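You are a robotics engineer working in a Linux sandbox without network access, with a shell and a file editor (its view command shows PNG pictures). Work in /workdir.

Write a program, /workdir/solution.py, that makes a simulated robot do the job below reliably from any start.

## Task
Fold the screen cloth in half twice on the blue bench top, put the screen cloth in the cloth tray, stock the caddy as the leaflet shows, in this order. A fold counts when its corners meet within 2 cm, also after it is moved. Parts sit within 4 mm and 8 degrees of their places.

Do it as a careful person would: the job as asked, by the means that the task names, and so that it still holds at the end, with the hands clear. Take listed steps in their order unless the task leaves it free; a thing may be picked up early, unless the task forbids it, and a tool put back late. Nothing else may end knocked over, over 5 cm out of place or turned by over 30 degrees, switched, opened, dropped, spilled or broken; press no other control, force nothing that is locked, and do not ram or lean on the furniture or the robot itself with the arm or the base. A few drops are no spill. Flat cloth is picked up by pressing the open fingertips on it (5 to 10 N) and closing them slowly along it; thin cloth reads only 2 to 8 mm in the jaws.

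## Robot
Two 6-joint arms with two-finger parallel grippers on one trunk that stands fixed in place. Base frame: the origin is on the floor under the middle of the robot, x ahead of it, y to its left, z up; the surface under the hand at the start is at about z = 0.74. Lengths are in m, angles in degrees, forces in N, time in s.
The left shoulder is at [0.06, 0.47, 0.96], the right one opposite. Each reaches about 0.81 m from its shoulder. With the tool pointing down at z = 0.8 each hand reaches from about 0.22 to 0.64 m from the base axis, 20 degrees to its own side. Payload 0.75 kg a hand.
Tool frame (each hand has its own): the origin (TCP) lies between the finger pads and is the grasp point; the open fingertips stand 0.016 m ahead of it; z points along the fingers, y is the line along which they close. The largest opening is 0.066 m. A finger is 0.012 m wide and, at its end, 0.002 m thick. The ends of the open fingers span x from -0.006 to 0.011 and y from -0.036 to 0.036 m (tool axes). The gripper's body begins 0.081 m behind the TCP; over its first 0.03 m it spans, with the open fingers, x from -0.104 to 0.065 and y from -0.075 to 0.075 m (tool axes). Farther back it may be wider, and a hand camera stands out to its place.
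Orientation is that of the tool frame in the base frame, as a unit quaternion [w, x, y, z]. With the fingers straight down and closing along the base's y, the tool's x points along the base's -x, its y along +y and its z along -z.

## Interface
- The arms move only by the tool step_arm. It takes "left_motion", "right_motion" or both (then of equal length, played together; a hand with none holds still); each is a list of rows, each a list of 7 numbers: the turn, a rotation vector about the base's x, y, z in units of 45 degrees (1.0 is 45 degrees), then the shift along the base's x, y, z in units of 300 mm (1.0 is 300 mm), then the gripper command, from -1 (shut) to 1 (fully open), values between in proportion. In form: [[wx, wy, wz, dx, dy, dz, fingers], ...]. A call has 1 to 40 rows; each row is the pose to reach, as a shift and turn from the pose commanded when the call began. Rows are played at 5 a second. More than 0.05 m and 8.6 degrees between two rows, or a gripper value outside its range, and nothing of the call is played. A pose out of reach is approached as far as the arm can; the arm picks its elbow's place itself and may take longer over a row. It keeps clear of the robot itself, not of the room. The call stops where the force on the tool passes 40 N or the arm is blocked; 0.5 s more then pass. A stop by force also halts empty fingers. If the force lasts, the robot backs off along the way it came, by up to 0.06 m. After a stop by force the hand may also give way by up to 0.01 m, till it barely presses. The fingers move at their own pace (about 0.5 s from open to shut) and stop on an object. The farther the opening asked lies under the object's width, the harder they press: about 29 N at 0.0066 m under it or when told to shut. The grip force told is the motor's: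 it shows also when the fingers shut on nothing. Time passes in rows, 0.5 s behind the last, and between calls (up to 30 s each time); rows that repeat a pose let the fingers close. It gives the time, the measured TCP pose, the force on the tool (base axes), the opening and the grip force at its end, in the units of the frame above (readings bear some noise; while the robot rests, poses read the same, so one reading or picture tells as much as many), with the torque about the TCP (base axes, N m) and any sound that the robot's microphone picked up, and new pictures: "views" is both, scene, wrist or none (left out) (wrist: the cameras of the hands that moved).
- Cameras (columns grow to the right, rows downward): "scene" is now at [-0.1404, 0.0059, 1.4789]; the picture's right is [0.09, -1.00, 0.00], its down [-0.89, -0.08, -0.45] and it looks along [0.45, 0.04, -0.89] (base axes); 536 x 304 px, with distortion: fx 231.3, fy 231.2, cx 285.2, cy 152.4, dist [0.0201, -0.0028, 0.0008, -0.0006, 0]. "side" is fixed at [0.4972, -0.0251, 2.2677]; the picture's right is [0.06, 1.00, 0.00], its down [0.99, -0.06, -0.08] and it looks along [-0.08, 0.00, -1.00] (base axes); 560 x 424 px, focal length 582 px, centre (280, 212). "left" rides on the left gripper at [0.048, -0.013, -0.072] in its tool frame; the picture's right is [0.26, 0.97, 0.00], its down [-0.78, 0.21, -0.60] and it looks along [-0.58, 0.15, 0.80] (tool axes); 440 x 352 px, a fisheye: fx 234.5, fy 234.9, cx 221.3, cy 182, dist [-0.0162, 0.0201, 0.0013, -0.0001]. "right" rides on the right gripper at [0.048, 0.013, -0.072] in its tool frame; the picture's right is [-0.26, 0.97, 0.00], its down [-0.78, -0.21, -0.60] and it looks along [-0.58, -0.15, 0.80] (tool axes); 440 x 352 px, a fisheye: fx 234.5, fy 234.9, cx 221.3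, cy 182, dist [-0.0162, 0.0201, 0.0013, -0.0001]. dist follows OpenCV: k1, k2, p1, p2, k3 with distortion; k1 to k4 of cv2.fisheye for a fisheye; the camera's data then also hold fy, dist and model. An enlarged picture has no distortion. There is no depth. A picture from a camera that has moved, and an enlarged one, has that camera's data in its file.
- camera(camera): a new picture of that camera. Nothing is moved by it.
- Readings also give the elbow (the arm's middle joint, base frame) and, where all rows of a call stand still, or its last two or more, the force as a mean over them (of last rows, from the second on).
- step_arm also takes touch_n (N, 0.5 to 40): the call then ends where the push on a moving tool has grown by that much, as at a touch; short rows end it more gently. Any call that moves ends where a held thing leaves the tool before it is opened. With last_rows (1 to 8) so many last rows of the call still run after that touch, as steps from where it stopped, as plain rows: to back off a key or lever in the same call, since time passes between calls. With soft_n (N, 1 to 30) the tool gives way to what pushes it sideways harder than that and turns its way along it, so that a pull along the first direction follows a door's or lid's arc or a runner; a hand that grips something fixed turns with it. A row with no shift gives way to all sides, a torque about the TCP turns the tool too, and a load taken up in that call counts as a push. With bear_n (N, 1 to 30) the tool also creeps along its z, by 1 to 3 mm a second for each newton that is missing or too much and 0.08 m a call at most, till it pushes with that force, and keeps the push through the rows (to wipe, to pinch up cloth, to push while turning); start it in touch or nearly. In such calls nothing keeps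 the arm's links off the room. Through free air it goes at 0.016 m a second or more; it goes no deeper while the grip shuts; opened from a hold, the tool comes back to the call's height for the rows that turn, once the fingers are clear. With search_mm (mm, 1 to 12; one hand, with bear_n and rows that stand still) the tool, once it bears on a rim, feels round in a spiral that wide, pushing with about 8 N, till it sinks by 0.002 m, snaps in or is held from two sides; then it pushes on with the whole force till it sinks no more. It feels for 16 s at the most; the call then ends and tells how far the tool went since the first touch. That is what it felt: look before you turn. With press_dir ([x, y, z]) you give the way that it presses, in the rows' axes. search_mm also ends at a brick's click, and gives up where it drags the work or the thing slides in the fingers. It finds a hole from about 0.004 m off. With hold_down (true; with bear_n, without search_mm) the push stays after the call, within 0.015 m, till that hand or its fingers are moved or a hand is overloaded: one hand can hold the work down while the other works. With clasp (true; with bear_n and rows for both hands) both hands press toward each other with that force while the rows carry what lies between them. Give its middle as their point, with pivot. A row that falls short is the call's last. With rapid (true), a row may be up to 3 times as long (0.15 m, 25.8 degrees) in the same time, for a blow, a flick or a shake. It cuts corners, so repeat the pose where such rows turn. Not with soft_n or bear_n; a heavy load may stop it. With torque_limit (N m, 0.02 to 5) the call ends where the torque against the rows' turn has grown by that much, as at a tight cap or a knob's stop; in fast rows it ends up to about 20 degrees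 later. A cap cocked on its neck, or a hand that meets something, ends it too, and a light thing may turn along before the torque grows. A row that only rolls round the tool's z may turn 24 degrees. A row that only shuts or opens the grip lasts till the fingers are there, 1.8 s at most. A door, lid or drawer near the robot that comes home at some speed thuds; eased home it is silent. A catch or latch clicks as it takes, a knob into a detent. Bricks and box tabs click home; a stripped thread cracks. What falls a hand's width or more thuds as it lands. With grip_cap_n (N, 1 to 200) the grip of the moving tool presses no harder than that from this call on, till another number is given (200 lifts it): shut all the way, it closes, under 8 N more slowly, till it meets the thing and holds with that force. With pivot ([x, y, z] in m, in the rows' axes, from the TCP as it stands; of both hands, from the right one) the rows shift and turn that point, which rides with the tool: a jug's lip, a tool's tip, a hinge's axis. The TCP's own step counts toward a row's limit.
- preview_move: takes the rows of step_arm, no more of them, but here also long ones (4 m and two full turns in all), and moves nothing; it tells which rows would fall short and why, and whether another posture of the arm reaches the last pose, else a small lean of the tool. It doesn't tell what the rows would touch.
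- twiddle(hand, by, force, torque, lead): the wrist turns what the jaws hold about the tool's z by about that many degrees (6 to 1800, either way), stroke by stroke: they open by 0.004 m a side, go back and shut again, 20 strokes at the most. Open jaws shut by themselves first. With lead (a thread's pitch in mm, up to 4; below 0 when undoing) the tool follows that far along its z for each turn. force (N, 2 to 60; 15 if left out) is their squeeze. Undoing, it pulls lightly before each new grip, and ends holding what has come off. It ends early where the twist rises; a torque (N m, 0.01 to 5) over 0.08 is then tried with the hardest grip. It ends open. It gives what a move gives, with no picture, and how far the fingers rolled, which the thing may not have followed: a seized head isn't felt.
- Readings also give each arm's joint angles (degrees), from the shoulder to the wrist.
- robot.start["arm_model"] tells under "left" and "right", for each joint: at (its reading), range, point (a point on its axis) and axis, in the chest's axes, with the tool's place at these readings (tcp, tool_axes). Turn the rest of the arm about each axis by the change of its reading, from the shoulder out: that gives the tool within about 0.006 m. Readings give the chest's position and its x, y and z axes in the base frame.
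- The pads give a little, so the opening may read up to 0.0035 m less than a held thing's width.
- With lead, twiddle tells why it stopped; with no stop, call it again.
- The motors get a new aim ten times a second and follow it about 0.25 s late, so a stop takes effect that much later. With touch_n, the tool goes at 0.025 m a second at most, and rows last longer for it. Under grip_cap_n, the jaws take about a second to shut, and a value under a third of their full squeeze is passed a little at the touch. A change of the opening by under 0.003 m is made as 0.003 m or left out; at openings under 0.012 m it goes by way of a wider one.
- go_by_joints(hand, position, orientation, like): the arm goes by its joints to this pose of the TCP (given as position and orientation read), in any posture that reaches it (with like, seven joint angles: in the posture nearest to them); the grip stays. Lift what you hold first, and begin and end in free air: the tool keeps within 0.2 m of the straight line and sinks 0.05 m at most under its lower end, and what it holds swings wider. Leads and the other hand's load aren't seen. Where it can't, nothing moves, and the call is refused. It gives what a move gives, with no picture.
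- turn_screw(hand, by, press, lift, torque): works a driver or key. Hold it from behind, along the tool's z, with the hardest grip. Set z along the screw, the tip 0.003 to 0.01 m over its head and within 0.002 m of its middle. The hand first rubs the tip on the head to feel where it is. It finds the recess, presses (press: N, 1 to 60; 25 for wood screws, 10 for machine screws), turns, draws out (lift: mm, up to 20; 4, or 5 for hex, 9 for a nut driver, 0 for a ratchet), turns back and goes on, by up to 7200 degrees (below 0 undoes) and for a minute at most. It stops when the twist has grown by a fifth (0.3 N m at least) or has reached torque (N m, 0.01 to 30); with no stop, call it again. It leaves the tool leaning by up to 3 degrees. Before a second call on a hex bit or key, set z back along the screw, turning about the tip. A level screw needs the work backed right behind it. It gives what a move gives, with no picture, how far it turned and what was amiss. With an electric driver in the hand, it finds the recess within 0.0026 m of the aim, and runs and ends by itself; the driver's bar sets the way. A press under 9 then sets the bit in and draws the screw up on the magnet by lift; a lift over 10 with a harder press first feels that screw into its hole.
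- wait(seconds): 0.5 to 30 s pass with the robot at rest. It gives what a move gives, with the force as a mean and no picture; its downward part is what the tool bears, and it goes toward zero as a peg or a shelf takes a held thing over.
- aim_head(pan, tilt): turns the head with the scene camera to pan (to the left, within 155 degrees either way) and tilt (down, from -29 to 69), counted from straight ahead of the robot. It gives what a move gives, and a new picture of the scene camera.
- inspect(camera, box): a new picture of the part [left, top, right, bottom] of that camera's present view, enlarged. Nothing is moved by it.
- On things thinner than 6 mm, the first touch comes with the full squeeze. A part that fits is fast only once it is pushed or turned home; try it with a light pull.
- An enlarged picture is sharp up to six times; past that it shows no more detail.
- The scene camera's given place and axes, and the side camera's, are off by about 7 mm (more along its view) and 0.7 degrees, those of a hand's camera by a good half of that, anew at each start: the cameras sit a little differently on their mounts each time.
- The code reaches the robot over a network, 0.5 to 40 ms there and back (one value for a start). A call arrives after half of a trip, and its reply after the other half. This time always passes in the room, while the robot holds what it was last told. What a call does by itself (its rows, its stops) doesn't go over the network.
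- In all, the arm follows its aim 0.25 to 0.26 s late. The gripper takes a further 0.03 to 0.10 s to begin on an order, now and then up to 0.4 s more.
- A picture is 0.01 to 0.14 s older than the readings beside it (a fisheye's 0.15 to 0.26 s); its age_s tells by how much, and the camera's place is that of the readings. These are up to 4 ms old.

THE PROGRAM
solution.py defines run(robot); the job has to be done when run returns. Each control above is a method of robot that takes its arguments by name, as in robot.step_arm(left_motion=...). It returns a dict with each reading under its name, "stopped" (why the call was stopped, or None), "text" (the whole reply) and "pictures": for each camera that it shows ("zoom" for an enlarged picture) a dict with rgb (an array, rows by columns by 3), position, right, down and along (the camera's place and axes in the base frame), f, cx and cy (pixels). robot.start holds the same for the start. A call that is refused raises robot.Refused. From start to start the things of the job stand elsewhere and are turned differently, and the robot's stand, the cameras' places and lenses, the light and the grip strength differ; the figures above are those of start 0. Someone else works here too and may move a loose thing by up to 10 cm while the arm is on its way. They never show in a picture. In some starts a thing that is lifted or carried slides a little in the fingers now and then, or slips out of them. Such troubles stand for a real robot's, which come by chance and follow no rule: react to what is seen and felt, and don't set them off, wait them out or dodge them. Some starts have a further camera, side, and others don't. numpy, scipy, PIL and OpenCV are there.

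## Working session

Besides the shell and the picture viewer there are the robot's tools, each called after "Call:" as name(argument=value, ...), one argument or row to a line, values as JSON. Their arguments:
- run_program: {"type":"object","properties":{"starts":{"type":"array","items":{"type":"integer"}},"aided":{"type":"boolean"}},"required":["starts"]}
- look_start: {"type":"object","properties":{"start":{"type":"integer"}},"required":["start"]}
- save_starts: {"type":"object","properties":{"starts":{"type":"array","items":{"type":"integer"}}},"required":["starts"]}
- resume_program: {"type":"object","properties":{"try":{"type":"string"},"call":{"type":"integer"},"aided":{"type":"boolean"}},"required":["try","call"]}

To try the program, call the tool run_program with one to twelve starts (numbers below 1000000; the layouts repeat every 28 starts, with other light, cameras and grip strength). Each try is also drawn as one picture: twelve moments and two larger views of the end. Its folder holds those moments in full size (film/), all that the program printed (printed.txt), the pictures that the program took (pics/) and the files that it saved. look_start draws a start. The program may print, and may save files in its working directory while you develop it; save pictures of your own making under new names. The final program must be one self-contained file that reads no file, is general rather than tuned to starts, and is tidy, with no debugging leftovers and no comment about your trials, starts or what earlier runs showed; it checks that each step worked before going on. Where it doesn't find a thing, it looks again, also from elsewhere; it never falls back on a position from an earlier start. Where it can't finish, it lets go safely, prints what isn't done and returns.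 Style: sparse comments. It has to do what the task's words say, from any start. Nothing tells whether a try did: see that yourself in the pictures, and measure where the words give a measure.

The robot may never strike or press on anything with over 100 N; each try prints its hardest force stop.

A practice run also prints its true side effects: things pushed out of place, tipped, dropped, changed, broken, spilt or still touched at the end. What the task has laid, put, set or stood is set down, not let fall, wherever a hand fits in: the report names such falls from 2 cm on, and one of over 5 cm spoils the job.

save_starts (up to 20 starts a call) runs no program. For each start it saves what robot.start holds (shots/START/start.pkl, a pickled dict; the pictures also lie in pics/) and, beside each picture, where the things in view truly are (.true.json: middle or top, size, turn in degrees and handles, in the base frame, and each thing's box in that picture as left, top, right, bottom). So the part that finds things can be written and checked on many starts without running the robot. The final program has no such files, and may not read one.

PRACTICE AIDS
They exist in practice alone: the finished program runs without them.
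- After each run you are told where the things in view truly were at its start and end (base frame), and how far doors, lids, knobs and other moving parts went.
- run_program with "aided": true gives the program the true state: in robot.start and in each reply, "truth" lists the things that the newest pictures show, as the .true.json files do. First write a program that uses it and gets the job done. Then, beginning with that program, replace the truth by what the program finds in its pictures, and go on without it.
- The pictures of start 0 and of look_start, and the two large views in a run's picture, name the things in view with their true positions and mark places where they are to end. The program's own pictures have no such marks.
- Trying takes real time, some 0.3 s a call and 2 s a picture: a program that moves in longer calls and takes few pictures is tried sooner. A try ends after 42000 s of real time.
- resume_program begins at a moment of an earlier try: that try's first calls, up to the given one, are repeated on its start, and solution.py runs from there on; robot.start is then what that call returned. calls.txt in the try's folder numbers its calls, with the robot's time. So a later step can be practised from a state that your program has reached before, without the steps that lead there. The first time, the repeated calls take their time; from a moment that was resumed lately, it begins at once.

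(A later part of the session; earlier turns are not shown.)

```bash
cd /workdir && sed -n 1,620p solution.py
```

```text
"""Fold the screen cloth twice, lay it in its tray and stock the cleaning caddy."""
import cv2
import numpy as np
from scipy.ndimage import gaussian_filter1d
from scipy.optimize import least_squares
from scipy.spatial import cKDTree
from scipy.spatial.transform import Rotation

HANDS = ("left", "right")
BENCH = 0.74
CLOTH_Z = BENCH + 0.001
CLOTH_SIDE = 0.30
TIP = 0.016
PAD_X = 0.003
FULL_GAP = 0.066
STIFFNESS = 1300
UP = np.array([0.0, 0.0, 1.0])


class Failed(Exception):
    pass


def norm(v):
    return np.linalg.norm(v, axis=-1)


def unit(v):
    v = np.asarray(v, float)
    return v / (norm(v)[..., None] + 1e-12)


def left_of(v):
    return np.stack([-v[..., 1], v[..., 0]], -1)


def cross2(a, b):
    return a[..., 0] * b[..., 1] - a[..., 1] * b[..., 0]


def bearing(v):
    return np.degrees(np.arctan2(v[..., 1], v[..., 0]))


def toward(degrees):
    return np.stack([np.cos(np.radians(degrees)), np.sin(np.radians(degrees))], -1)


def wrap(degrees):
    return (degrees + 180) % 360 - 180


def at(xy, z):
    xy = np.asarray(xy, float)[..., :2]
    return np.concatenate([xy, np.broadcast_to(z, xy.shape[:-1])[..., None]], -1)


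def turn(v):
    return cv2.Rodrigues(np.asarray(v, float))[0]


def turn_of(R):
    return Rotation.from_matrix(R).as_rotvec()


def axes(pose):
    """A pose is x, y, z, heading of the tool's -x, tilt of the fingers toward it, roll."""
    h, t, r = np.radians(pose[3:6])
    return turn([0, 0, h]) @ turn([0, -t, 0]) @ turn([r, 0, 0]) @ np.diag([-1.0, 1.0, -1.0])


def pose_of(p, R):
    h, t, r = Rotation.from_matrix(R @ np.diag([-1.0, 1.0, -1.0])).as_euler("ZYX", degrees=True)
    return np.array([*p, h, -t, r])


def raised(pose, by):
    return np.asarray(pose, float) + [0, 0, by, 0, 0, 0]


def rigid_fit(a, b):
    """Angle in degrees and shift that lay the plane points a on b."""
    a0, b0 = a - a.mean(0), b - b.mean(0)
    angle = np.degrees(np.arctan2(cross2(a0, b0).sum(), (a0 * b0).sum()))
    return angle, b.mean(0) - spun(a.mean(0), angle)


def spun(xy, degrees):
    xy, way = np.asarray(xy), toward(degrees)
    return xy[..., :1] * way + xy[..., 1:] * left_of(way)


class View:
    """A picture with its lens; p and R are the camera's calibrated place and axes."""

    def __init__(self, picture, owner):
        self.owner = owner
        self.rgb = np.asarray(picture["rgb"], np.float32)
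        self.f = np.array([picture["f"], picture.get("fy", picture["f"])])
        self.centre = np.array([picture["cx"], picture["cy"]])
        self.lens, self.dist = picture.get("model"), picture.get("dist")
        R = Rotation.from_matrix(np.array([picture[k] for k in ("right", "down", "along")]).T).as_matrix()
        self.given = self.p, self.R = np.array(picture["position"], float), R
        self.size = np.array(self.rgb.shape[1::-1])
        self.likeness = {}

    def bend(self, d):
        x, y, z = d[..., 0], d[..., 1], d[..., 2]
        if self.lens == "fisheye":
            r = np.hypot(x, y) + 1e-12
            t = np.arctan2(r, z)
            return d[..., :2] * (t * np.polyval([*self.dist[::-1], 1], t * t) / r)[..., None]
        z = np.maximum(z, 1e-3)
        a, b = x / z, y / z
        if self.dist is None:
            return np.stack([a, b], -1)
        k1, k2, p1, p2, k3 = self.dist
        r2 = np.minimum(a * a + b * b, 4)
        m = 1 + r2 * (k1 + r2 * (k2 + r2 * k3))
        return np.stack([a * m + 2 * p1 * a * b + p2 * (r2 + 2 * a * a),
                         b * m + 2 * p2 * a * b + p1 * (r2 + 2 * b * b)], -1)

    def pixel(self, points):
        return self.centre + self.f * self.bend((np.asarray(points) - self.p) @ self.R)

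    def rays(self, pixels):
        want = (np.asarray(pixels, float) - self.centre) / self.f
        guess = want.copy()
        for _ in range(8):
            if self.lens == "fisheye":
                t = norm(guess)[..., None] + 1e-12
                d = np.concatenate([guess / t * np.sin(t), np.cos(t)], -1)
            else:
                d = at(guess, 1.0)
            guess += want - self.bend(d)
        return unit(d)

    def ground(self, pixels, z):
        return meet_level(self.p, self.R, self.rays(pixels), z)

    def shows(self, pixels, margin=2):
        return ((pixels >= margin) & (pixels < self.size - 1 - margin)).all(-1)


def meet_level(p, R, rays, z):
    d = rays @ R.T
    return p[:2] + d[..., :2] * ((z - p[2]) / np.minimum(d[..., 2], -1e-3))[..., None]


def sample(image, pixels, outside=0.0):
    flat = np.asarray(pixels, np.float32).reshape(-1, 2)
    n = len(flat)
    grid = np.concatenate([flat, np.zeros((1024 - n % 1024, 2), np.float32)]).reshape(-1, 1024, 2)
    out = cv2.remap(image, grid, None, cv2.INTER_LINEAR, borderValue=(outside,) * 4)
    return out.reshape((-1,) + image.shape[2:])[:n].reshape(pixels.shape[:-1] + image.shape[2:])


def blur(image, sigma):
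    return cv2.GaussianBlur(np.asarray(image, np.float32), (0, 0), sigma)


def disc(radius):
    return cv2.getStructuringElement(cv2.MORPH_ELLIPSE, (2 * radius + 1,) * 2)


def grown(mask, radius):
    change = cv2.dilate if radius > 0 else cv2.erode
    return change(mask.astype(np.uint8), disc(abs(radius))) > 0


class Arm:
    JOINTS = [0, 1, 3, 4, 5, 6]
    REACH = 0.592
    SAG = np.radians([0, -3.0, -1.27, -2.0, -0.95, 0])
    STICK = np.radians([[0.18, 0.33, 0.21, 0.16, 0.23, 0.21], [0, 1.82, 0.84, 0, 0, 0]])

    def __init__(self, start, hand):
        model, chest = start["arm_model"][hand], np.array(start["chest position"])
        self.home = np.radians(model["at"])[self.JOINTS]
        self.range = np.radians(model["range"])[self.JOINTS] + [0.025, -0.025]
        self.points = np.array(model["point"])[self.JOINTS] + chest
        self.dirs = unit(np.array(model["axis"])[self.JOINTS])
        self.tcp = np.array(model["tcp"]) + chest
        self.tool = Rotation.from_matrix(np.array(model["tool_axes"]).T).as_matrix()
        self.shoulder = self.points[1].copy()
        self.hand_length = norm(self.tcp - self.points[4])
        self.aim, self.doubt = None, 0.0
        self.order = float(np.clip(start[hand + "_finger_gap"], 0, FULL_GAP))

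    def chain(self, q):
        R, t, points, dirs = np.eye(3), np.zeros(3), [], []
        for point, axis, angle in zip(self.points, self.dirs, q - self.home):
            points.append(R @ point + t)
            dirs.append(R @ axis)
            Q = turn(dirs[-1] * angle)
            R, t = Q @ R, Q @ (t - points[-1]) + points[-1]
        return R @ self.tcp + t, R @ self.tool, np.array(points), np.array(dirs)

    def forward(self, q):
        return self.chain(q)[:2]

    def inverse(self, p, R, q, reach=REACH + 0.012):
        wrist = p - R[:, 2] * self.hand_length - self.points[1]
        p = p - unit(wrist) * max(0.0, norm(wrist) - reach)
        for _ in range(40):
            here, now, points, dirs = self.chain(q)
            miss = np.r_[p - here, turn_of(R @ now.T)]
            if np.abs(miss).max() < 2e-5:
                break
            J = np.c_[np.cross(dirs, here - points), dirs].T
            step = np.linalg.solve(J.T @ J + 1e-6 * np.eye(6), J.T @ miss)
            q = q + step / max(1.0, np.abs(step).max() / 0.3)
        return q

    def band(self, q):
        """A joint rests while its aim leads it by its sag, give or take its friction; both grow with the lever."""
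        tcp, _, points, dirs = self.chain(q)
        lever = (np.cross(UP, np.array([tcp, points[4], points[4], tcp, tcp, tcp]) - points) * dirs).sum(1)
        return self.SAG * lever, self.STICK[0] + self.STICK[1] * np.abs(lever)

    def aimed(self, q):
        return self.inverse(*self.aim, q)

    def guess_aim(self, q, sagged):
        self.aim, self.doubt = self.forward(q + sagged * self.band(q)[0]), 4.0

    def learn_aim(self, q, expected):
        """Corrects the reckoned aim by how far the joints are from where they should have come to rest."""
        limit = np.radians(0.4 + self.doubt)
        gain = self.doubt / (self.doubt + 1)
        self.aim = self.forward(self.aimed(q) + gain * np.clip(q - expected, -limit, limit))
        self.doubt = gain + 0.03

    def stretch(self, pose):
        return norm(pose[:3] - axes(pose)[:, 2] * self.hand_length - self.shoulder)

    def outward(self, xy):
        return bearing(np.asarray(xy)[..., :2] - self.shoulder[:2])

    def unwound(self, pose):
        """The same pose, its heading counted the way that the wrist can roll to it."""
        pose = np.array(pose, float)
        out = self.outward(pose)
        pose[3] = out + wrap(pose[3] - out)
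        return pose


class Calibration:
    """Errors of the scene camera, the joints and the hand cameras, fitted to all that was seen."""
    SPAN = {"scene": slice(0, 6), "left": slice(6, 21), "right": slice(21, 36)}
    HAND_SPREAD = np.r_[[0.005] * 3, np.radians([0.4] * 3 + [1.5, 1, 1, 3, 3, 2]), [0.008] * 3]
    SPREAD = np.r_[[0.009] * 3, np.radians([0.7] * 3), HAND_SPREAD, HAND_SPREAD]

    def __init__(self, arms):
        self.arms, self.x, self.terms = arms, np.zeros(36), []

    def joint_error(self, hand, x=None):
        x = (self.x if x is None else x)[self.SPAN[hand]]
        arm = self.arms[hand]
        return x[6:12], x[12:] + arm.tcp - arm.forward(arm.home + x[6:12])[0]

    def carried(self, hand, q, p, R, x=None):
        """Where something truly is that the readings at joints q put at p, R."""
        offset, shift = self.joint_error(hand, x)
        (a, A), (b, B) = self.arms[hand].forward(q), self.arms[hand].forward(q + offset)
        return B @ A.T @ (p - a) + b + shift, B @ A.T @ R

    def mounted(self, view, x):
        (p, R), error = view.given, x[self.SPAN[view.owner]]
        return p + R @ error[:3], R @ turn(error[3:6])

    def camera(self, view, x):
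        p, R = self.mounted(view, x)
        return (p, R) if view.owner == "scene" else self.carried(view.owner, view.q, p, R, x)

    def place(self, view):
        view.p, view.R = self.camera(view, self.x)
        if view.owner != "scene":
            view.tool = self.carried(view.owner, view.q, *view.read_tool)
        return view

    def add_tips(self, view, tips, pixels):
        p, R = view.read_tool
        points, rays = p + tips @ R.T, view.rays(pixels)

        def miss(x):
            c, C = self.mounted(view, x)
            return np.cross(unit((points - c) @ C), rays)[:, :2].ravel() / 0.004
        self.terms.append(((view.owner,), miss))

    def add_shared(self, view, pixels, scene, scene_pixels, z, spread, across=None):
        """Points on a level that both views show; with across, only that direction is known."""
        rays, scene_rays = view.rays(pixels), scene.rays(scene_pixels)

        def miss(x):
            d = meet_level(*self.camera(view, x), rays, z) - meet_level(*self.camera(scene, x), scene_rays, z)
            return (d.ravel() if across is None else (d * across).sum(1)) / spread
        self.terms.append(((view.owner, "scene"), miss))

    def solve(self, rounds=4):
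        for _ in range(rounds):
            H, g = np.eye(36), self.x / self.SPREAD
            for owners, miss in self.terms:
                r = miss(self.x)
                J = np.zeros((len(r), 36))
                for i in np.concatenate([np.arange(36)[self.SPAN[o]] for o in owners]):
                    x = self.x.copy()
                    x[i] += 1e-3 * self.SPREAD[i]
                    J[:, i] = (miss(x) - r) / 1e-3
                w = 1 / (1 + (r / 1.5) ** 2)
                H, g = H + J.T @ (J * w[:, None]), g + J.T @ (r * w)
            self.x = self.x - np.linalg.solve(H, g) * self.SPREAD
        for hand, arm in self.arms.items():
            arm.shoulder = arm.points[1] + self.joint_error(hand)[1]


class Rig:
    """The robot in calibrated poses, with the sag and friction of its joints made up for."""

    def __init__(self, robot):
        self.robot, self.reading = robot, dict(robot.start)
        self.arms = {hand: Arm(robot.start, hand) for hand in HANDS}
        self.calibration = Calibration(self.arms)
        self.whole, self.head = View(robot.start["pictures"]["scene"], "scene"), None
        for hand, arm in self.arms.items():
            arm.guess_aim(self.joints(hand), 0.8)

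    def take(self, reply):
        self.reading.update(reply)
        return reply

    def read_tool(self, hand):
        w, x, y, z = self.reading[hand + "_orientation"]
        return np.array(self.reading[hand + "_position"]), Rotation.from_quat([x, y, z, w]).as_matrix()

    def joints(self, hand):
        rough = np.radians(self.reading[hand + "_joint angles"])[Arm.JOINTS]
        return self.arms[hand].inverse(*self.read_tool(hand), rough)

    def pose(self, hand):
        true = self.calibration.carried(hand, self.joints(hand), *self.read_tool(hand))
        return self.arms[hand].unwound(pose_of(*true))

    def gap(self, hand):
        return self.reading[hand + "_finger_gap"]

    def aim_head(self, pan, tilt):
        if self.head != (pan, tilt):
            self.head = pan, tilt
            self.whole = View(self.take(self.robot.aim_head(pan=pan, tilt=tilt))["pictures"]["scene"], "scene")

    def scene(self):
        self.whole = View(self.robot.camera(camera="scene")["pictures"]["scene"], "scene")
        return self.calibration.place(self.whole)

    def zoom(self, points):
        """An enlarged scene picture that holds these points."""
        pixels = self.calibration.place(self.whole).pixel(np.reshape(points, (-1, 3)))
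        size = self.whole.size
        half = size / 2 * np.clip(((np.ptp(pixels, axis=0) + 6) / size).max(), 1 / 6, 1)
        middle = np.clip((pixels.min(0) + pixels.max(0)) / 2, half, size - half)
        box = [int(v) for v in np.r_[middle - half, middle + half]]
        return self.calibration.place(View(self.robot.inspect(camera="scene", box=box)["pictures"]["zoom"], "scene"))

    def wrist(self, hand, box=None):
        if box is None:
            view = View(self.robot.camera(camera=hand)["pictures"][hand], hand)
        else:
            view = View(self.robot.inspect(camera=hand, box=[int(v) for v in box])["pictures"]["zoom"], hand)
        view.q, view.read_tool, view.gap = self.joints(hand), self.read_tool(hand), self.gap(hand)
        return self.calibration.place(view)

    def send(self, steps, **options):
        """Plays rows of turn (radians), shift and opening, keeping track of the aims; False if they were cut short."""
        motions = {hand + "_motion": np.c_[rows[:, :3] / (np.pi / 4), rows[:, 3:6] / 0.3,
                                           np.clip(2 * rows[:, 6] / FULL_GAP - 1, -1, 1)].tolist() for hand, rows in steps.items()}
        reply = self.take(self.robot.step_arm(**motions, **options))
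        short = "approached as far as" in reply["text"]
        for hand, arm in self.arms.items():
            if hand in steps:
                last = steps[hand][-1]
                arm.aim, arm.order = (arm.aim[0] + last[3:6], turn(last[:3]) @ arm.aim[1]), last[6]
            if reply["stopped"] or short and hand in steps:
                arm.guess_aim(self.joints(hand), 0 if reply["stopped"] else 1)
        return not (reply["stopped"] or short)

    def move(self, paths, gaps=None, pace=0.03, rest=1, **options):
        """Leads each hand through its poses, all in step; False if the way was cut short."""
        paths = {h: np.array([self.pose(h)] + [self.arms[h].unwound(p) for p in np.reshape(path, (-1, 6))])
                 for h, path in paths.items()}
        spans = np.max([[norm(np.diff(p[:, :3], axis=0)), norm(np.diff(p[:, 3:], axis=0)) * 0.005] for p in paths.values()], axis=0)
        counts = (np.maximum(spans[0] / pace, spans[1] / 0.0275)).astype(int) + 1
        marks = np.concatenate([k + np.linspace(0, 1, n + 1)[1:] for k, n in enumerate(counts)])
        ease = [0.45, 0.13] if spans[:, -1].max() / counts[-1] > 0.009 else []
        marks = np.r_[marks[:-1], marks[-1] - np.array(ease + [0] * (rest + 1)) / counts[-1]]
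        for hand, gap in (gaps or {}).items():
            self.arms[hand].order = gap
        for part in np.array_split(marks, (len(marks) + 39) // 40):
            steps, expected = {}, {}
            for hand, path in paths.items():
                poses = np.array([np.interp(part, np.arange(len(path)), column) for column in path.T]).T
                steps[hand], expected[hand] = self.rows(hand, poses)
            if not self.send(steps, **options):
                return False
        for hand, q in expected.items():
            self.arms[hand].learn_aim(self.joints(hand), q)
        return True

    def rows(self, hand, poses):
        """Rows that bring the hand to these poses, and the joint angles that they should end in."""
        arm, q, rows = self.arms[hand], self.joints(hand), []
        offset, shift = self.calibration.joint_error(hand)
        sag, friction = arm.band(q)
        lead, expected, step = arm.aimed(q) - q - sag, q, np.zeros(6)
        for pose in poses:
            q_next = np.clip(arm.inverse(pose[:3] - shift, axes(pose), q + offset, Arm.REACH + 0.003) - offset, *arm.range.T)
            sag, friction = arm.band(q_next)
            lead, q = np.clip(lead + 30 * (q_next - q), -friction, friction), q_next
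            expected = np.clip(expected, q + lead - friction, q + lead + friction)
            p, R = arm.forward(q + sag + lead)
            change = np.r_[turn_of(R @ arm.aim[1].T @ turn(step[:3]).T), p - arm.aim[0] - step[3:]]
            change /= max(1.0, norm(change[:3]) / np.radians(8.4), norm(change[3:]) / 0.049)
            step = np.r_[turn_of(turn(change[:3]) @ turn(step[:3])), step[3:] + change[3:]]
            rows.append([*step, arm.order])
        return np.array(rows), expected

    def push(self, steps, **options):
        """Plain rows of turn (degrees), shift and opening, which keep whatever the hand bears on."""
        return self.send({hand: np.reshape(rows, (-1, 7)) * np.r_[[np.pi / 180] * 3, [1] * 4] for hand, rows in steps.items()}, **options)

    def press(self, goals, force):
        """Lowers hands that are on their way down till they bear on what lies under them; True if all do.

        The push comes from the shoulder alone, so that the fingers do not creep.
        """
        free = {hand: np.clip(self.reading[hand + "_force"][2], 2, 7) for hand in goals}
        for _ in range(12):
            steps = {}
            for hand, goal in goals.items():
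                pose, load = self.pose(hand), self.reading[hand + "_force"][2] - free[hand]
                if load < force - 1.5:
                    fall, lever = np.clip(pose[2] - goal[2], 0, 0.006) * (load < 2), pose[:3] - self.arms[hand].shoulder
                    swing = np.cross(UP, lever) / (lever[:2] @ lever[:2]) * min((force - load) / STIFFNESS * 0.8, 0.006 - fall)
                    level = np.clip(np.degrees(turn_of(axes(goal) @ axes(pose).T)) * [0.5, 0.5, 0], -0.5, 0.5)
                    steps[hand] = [*level + np.degrees(swing), *np.cross(swing, lever) - fall * UP, self.arms[hand].order]
            if not steps or not self.push(steps):
                return not steps
        return False

    def grip(self, gaps, rows=1, rest=0, **options):
        steps = {hand: np.r_[np.linspace(self.arms[hand].order, gap, rows + 1)[1:], [gap] * rest] for hand, gap in gaps.items()}
        return self.send({hand: np.c_[np.zeros((len(step), 6)), step] for hand, step in steps.items()}, **options)


def block(low, high, step=0.016):
    sides = [np.linspace(a, b, int(np.ceil((b - a) / step)) + 1) for a, b in zip(low, high)]
    return np.stack(np.meshgrid(*sides), -1).reshape(-1, 3)


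FINGER = np.array([[TIP, 0.006, 0.002], [-0.007, 0.013, 0.012], [-0.027, 0.020, 0.022], [-0.037, 0.024, 0.026],
                   [-0.050, 0.030, 0.028], [-0.075, 0.022, 0.028]])
BODY = {hand: np.vstack([block([-0.022, -0.077, -0.074], [0.022, 0.077, -0.074]),
                         block([-0.037, -0.077, -0.094], [0.033, 0.077, -0.094]),
                         block([0.041, y - 0.014, -0.097], [0.069, y + 0.014, -0.069], 0.028),
                         block([-0.115, -0.022, -0.14], [-0.06, 0.022, -0.097], 0.028),
                         *[at(0.037 * toward(np.arange(0, 360, 45)), z) for z in (-0.12, -0.15, -0.18)]])
        for hand, y in zip(HANDS, (-0.016, 0.016))}


def finger_points(side, gap):
    levels = np.arange(TIP, -0.076, -0.0113)
    wide, thick = (np.interp(-levels, -FINGER[:, 0], FINGER[:, k]) for k in (1, 2))
    return np.vstack([np.c_[PAD_X + x * wide, side * (gap / 2 + y * thick), levels]
                      for x, y in ((-1, 0.2), (-1, 1), (0, 1), (1, 1), (1, 0.2))])


def hand_points(hand, gap):
    """Points on the hand's outside, in its tool frame."""
    return np.vstack([finger_points(-1, gap), finger_points(1, gap), BODY[hand]])


class Solid:
    """An upright box with rounded corners; without sides it is a cylinder."""

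    def __init__(self, centre, top, sides=(0, 0), radius=0.0, angle=0.0):
        self.centre, self.top, self.angle = np.array(centre[:2], float), top, angle
        self.half, self.radius = np.array(sides) / 2, radius

    def distance(self, points):
        out = np.abs(spun(points[..., :2] - self.centre, -self.angle)) - self.half
        beside = norm(np.maximum(out, 0)) + np.minimum(out.max(-1), 0) - self.radius
        above = points[..., 2] - self.top
        return np.hypot(np.maximum(beside, 0), np.maximum(above, 0)) + np.minimum(np.maximum(beside, above), 0)


TRUNK = Solid((0, 0), 0.84, (0.36, 1.4))


def clearance(points, solids):
    return min([0.1] + [solid.distance(points).min() for solid in solids])


def swept(hand, poses, gap):
    points = hand_points(hand, gap)
    return np.vstack([points @ axes(pose).T + pose[:3] for pose in poses])


FINGER_RIM = np.array([[0.0108, 0.0068, 0.005], [0.0082, 0.0005, TIP], [-0.0023, 0.0, TIP], [-0.0062, 0.001, 0.005]])


def find_tips(views):
    """The outer corners of the two open fingertips: tool points and their pixels."""
    view = views[-1]
    (p, R), (c, C) = view.read_tool, view.given
    light = blur(np.log(np.max([v.rgb.max(2) for v in views], axis=0) + 20), 0.7)
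    shifts = np.stack(np.meshgrid(*[np.arange(-24, 24.1, 0.5)] * 2), -1).reshape(-1, 2)
    tips, pixels = [], []
    for side in (-1, 1):
        rim = (FINGER_RIM + [0, view.gap / 2, 0]) * [1, side, 1]
        rim_pixels = view.centre + view.f * view.bend((p + rim @ R.T - c) @ C)
        score = 0
        for a, b in zip(rim_pixels[:-1], rim_pixels[1:]):
            out = left_of(unit(b - a)) * -np.sign(cross2(b - a, rim_pixels.mean(0) - a))
            line = np.linspace(a, b, 10)[1:-1] + shifts[:, None]
            score = score + np.minimum(sample(light, line + 1.2 * out) - sample(light, line - 1.2 * out), 0.8).mean(1)
        if score.max() < 0.8:
            return None
        tips.append(rim[1])
        pixels.append(rim_pixels[1] + shifts[score.argmax()])
    return np.array(tips), np.array(pixels)


def yellow(rgb):
    r, g, b = np.moveaxis(rgb, -1, 0)
    return (g - b > 0.2 * g + 12) & (g > 0.64 * r) & (g < 1.08 * r) & (r > 0.42 * np.percentile(r, 97))


def blue(rgb):
    r, g, b = np.moveaxis(rgb, -1, 0)
    return (b - r > 0.3 * b + 6) & (b > 1.1 * g) & (g > 1.1 * r)


def pale(rgb):
    return (np.ptp(rgb, axis=-1) < 0.22 * rgb.max(-1)) & (rgb.max(-1) > 0.45 * np.percentile(rgb.max(-1), 97))


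def largest(mask):
    count, labels, stats, _ = cv2.connectedComponentsWithStats(mask.astype(np.uint8))
    return labels == 1 + stats[1:, cv2.CC_STAT_AREA].argmax() if count > 1 else np.zeros_like(mask, bool)


def cloth_rim(view, ground=blue):
    """Pixels where the cloth borders on what it lies on, and their outward directions."""
    rgb = blur(view.rgb, 0.8)
    contours = cv2.findContours(yellow(rgb).astype(np.uint8), cv2.RETR_EXTERNAL, cv2.CHAIN_APPROX_NONE)[0]
    if not contours:
        return np.zeros((0, 2)), np.zeros((0, 2))
    least = max(map(cv2.contourArea, contours)) / 12
    rims = [gaussian_filter1d(c[:, 0].astype(float), 1.5, axis=0, mode="wrap") for c in contours if cv2.contourArea(c) >= least]
    rim = np.vstack(rims)
    out = left_of(unit(np.vstack([np.roll(r, -3, 0) - np.roll(r, 3, 0) for r in rims])))
    steps = np.arange(-4, 4.1, 0.25)
    across = sample(rgb[..., 0] - rgb[..., 2], rim[:, None] + out[:, None] * steps[:, None])
    inner, outer = across[:, :4].mean(1, keepdims=True), across[:, -4:].mean(1, keepdims=True)
    share = np.clip((across - outer) / np.maximum(inner - outer, 1), 0, 1).mean(1)
    good = (sample(ground(rgb).astype(np.float32), rim + 4 * out) > 0.9) & view.shows(rim, 6)
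    return (rim + out * (8.25 * share - 4.125)[:, None])[good], out[good]


def rim_on_bench(view, pixels, out, z=CLOTH_Z):
    points = view.ground(pixels, z)
    normals = left_of(unit(view.ground(pixels + left_of(out), z) - points))
    return points, normals * np.sign((normals * (view.ground(pixels + out, z) - points)).sum(1))[:, None]


def match_rim(rig, view, scene):
    """Ties a hand camera to the scene camera by the cloth's rim; False if they do not agree."""
    calibration = rig.calibration
    scene_pixels, scene_out = cloth_rim(scene)
    pixels, out = cloth_rim(view)
    if min(len(pixels), len(scene_pixels)) < 60:
        return False
    known, known_normals = rim_on_bench(calibration.place(scene), scene_pixels, scene_out)
    keep = np.linspace(0, len(pixels) - 1, 60).astype(int)
    pixels, out = pixels[keep], out[keep]
    tree = cKDTree(np.c_[known, 0.04 * known_normals])
    before = calibration.x.copy(), list(calibration.terms)
    for reach, spread in ((0.06, 0.02), (0.025, 0.008), (0.012, 0.003)):
        points, normals = rim_on_bench(calibration.place(view), pixels, out)
        distance, nearest = tree.query(np.c_[points, 0.04 * normals])
        good = distance < reach
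        if good.sum() < 20:
            calibration.x, calibration.terms = before
            return False
        calibration.terms = list(before[1])
        calibration.add_shared(view, pixels[good], scene, scene_pixels[nearest[good]], CLOTH_Z, spread,
                               known_normals[nearest[good]])
        calibration.solve(2)
    calibration.place(scene)
    return True


def quad_corners(points, normals):
    """Corners, anticlockwise, of the square rim, of which one side may be hidden; None if more is."""
    if len(points) < 40:
        return None
    outs = toward(np.degrees(np.angle(np.exp(4j * np.radians(bearing(normals))).sum())) / 4 + np.array([0, 90, 180, 270]))
    sides = [points[normals @ out > 0.85] for out in outs]
    sides = [side[np.abs(side @ out - np.median(side @ out)) < 0.02] if len(side) else side for side, out in zip(sides, outs)]
    seen = [len(side) > 8 and np.ptp(side @ left_of(out)) > 0.1 for side, out in zip(sides, outs)]
    if sum(seen) < 3:
        return None
    sides = [sides[k] if seen[k] else sides[k - 2] + outs[k] * (CLOTH_SIDE - 0.002) for k in range(4)]
    corners = []
    for pair in ((0, 1), (1, 2), (2, 3), (3, 0)):
        corner = sum(outs[k] * np.median(sides[k] @ outs[k]) for k in pair)
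        for _ in range(2):
            lines = []
            for k in pair:
                far = norm(sides[k] - corner)
```

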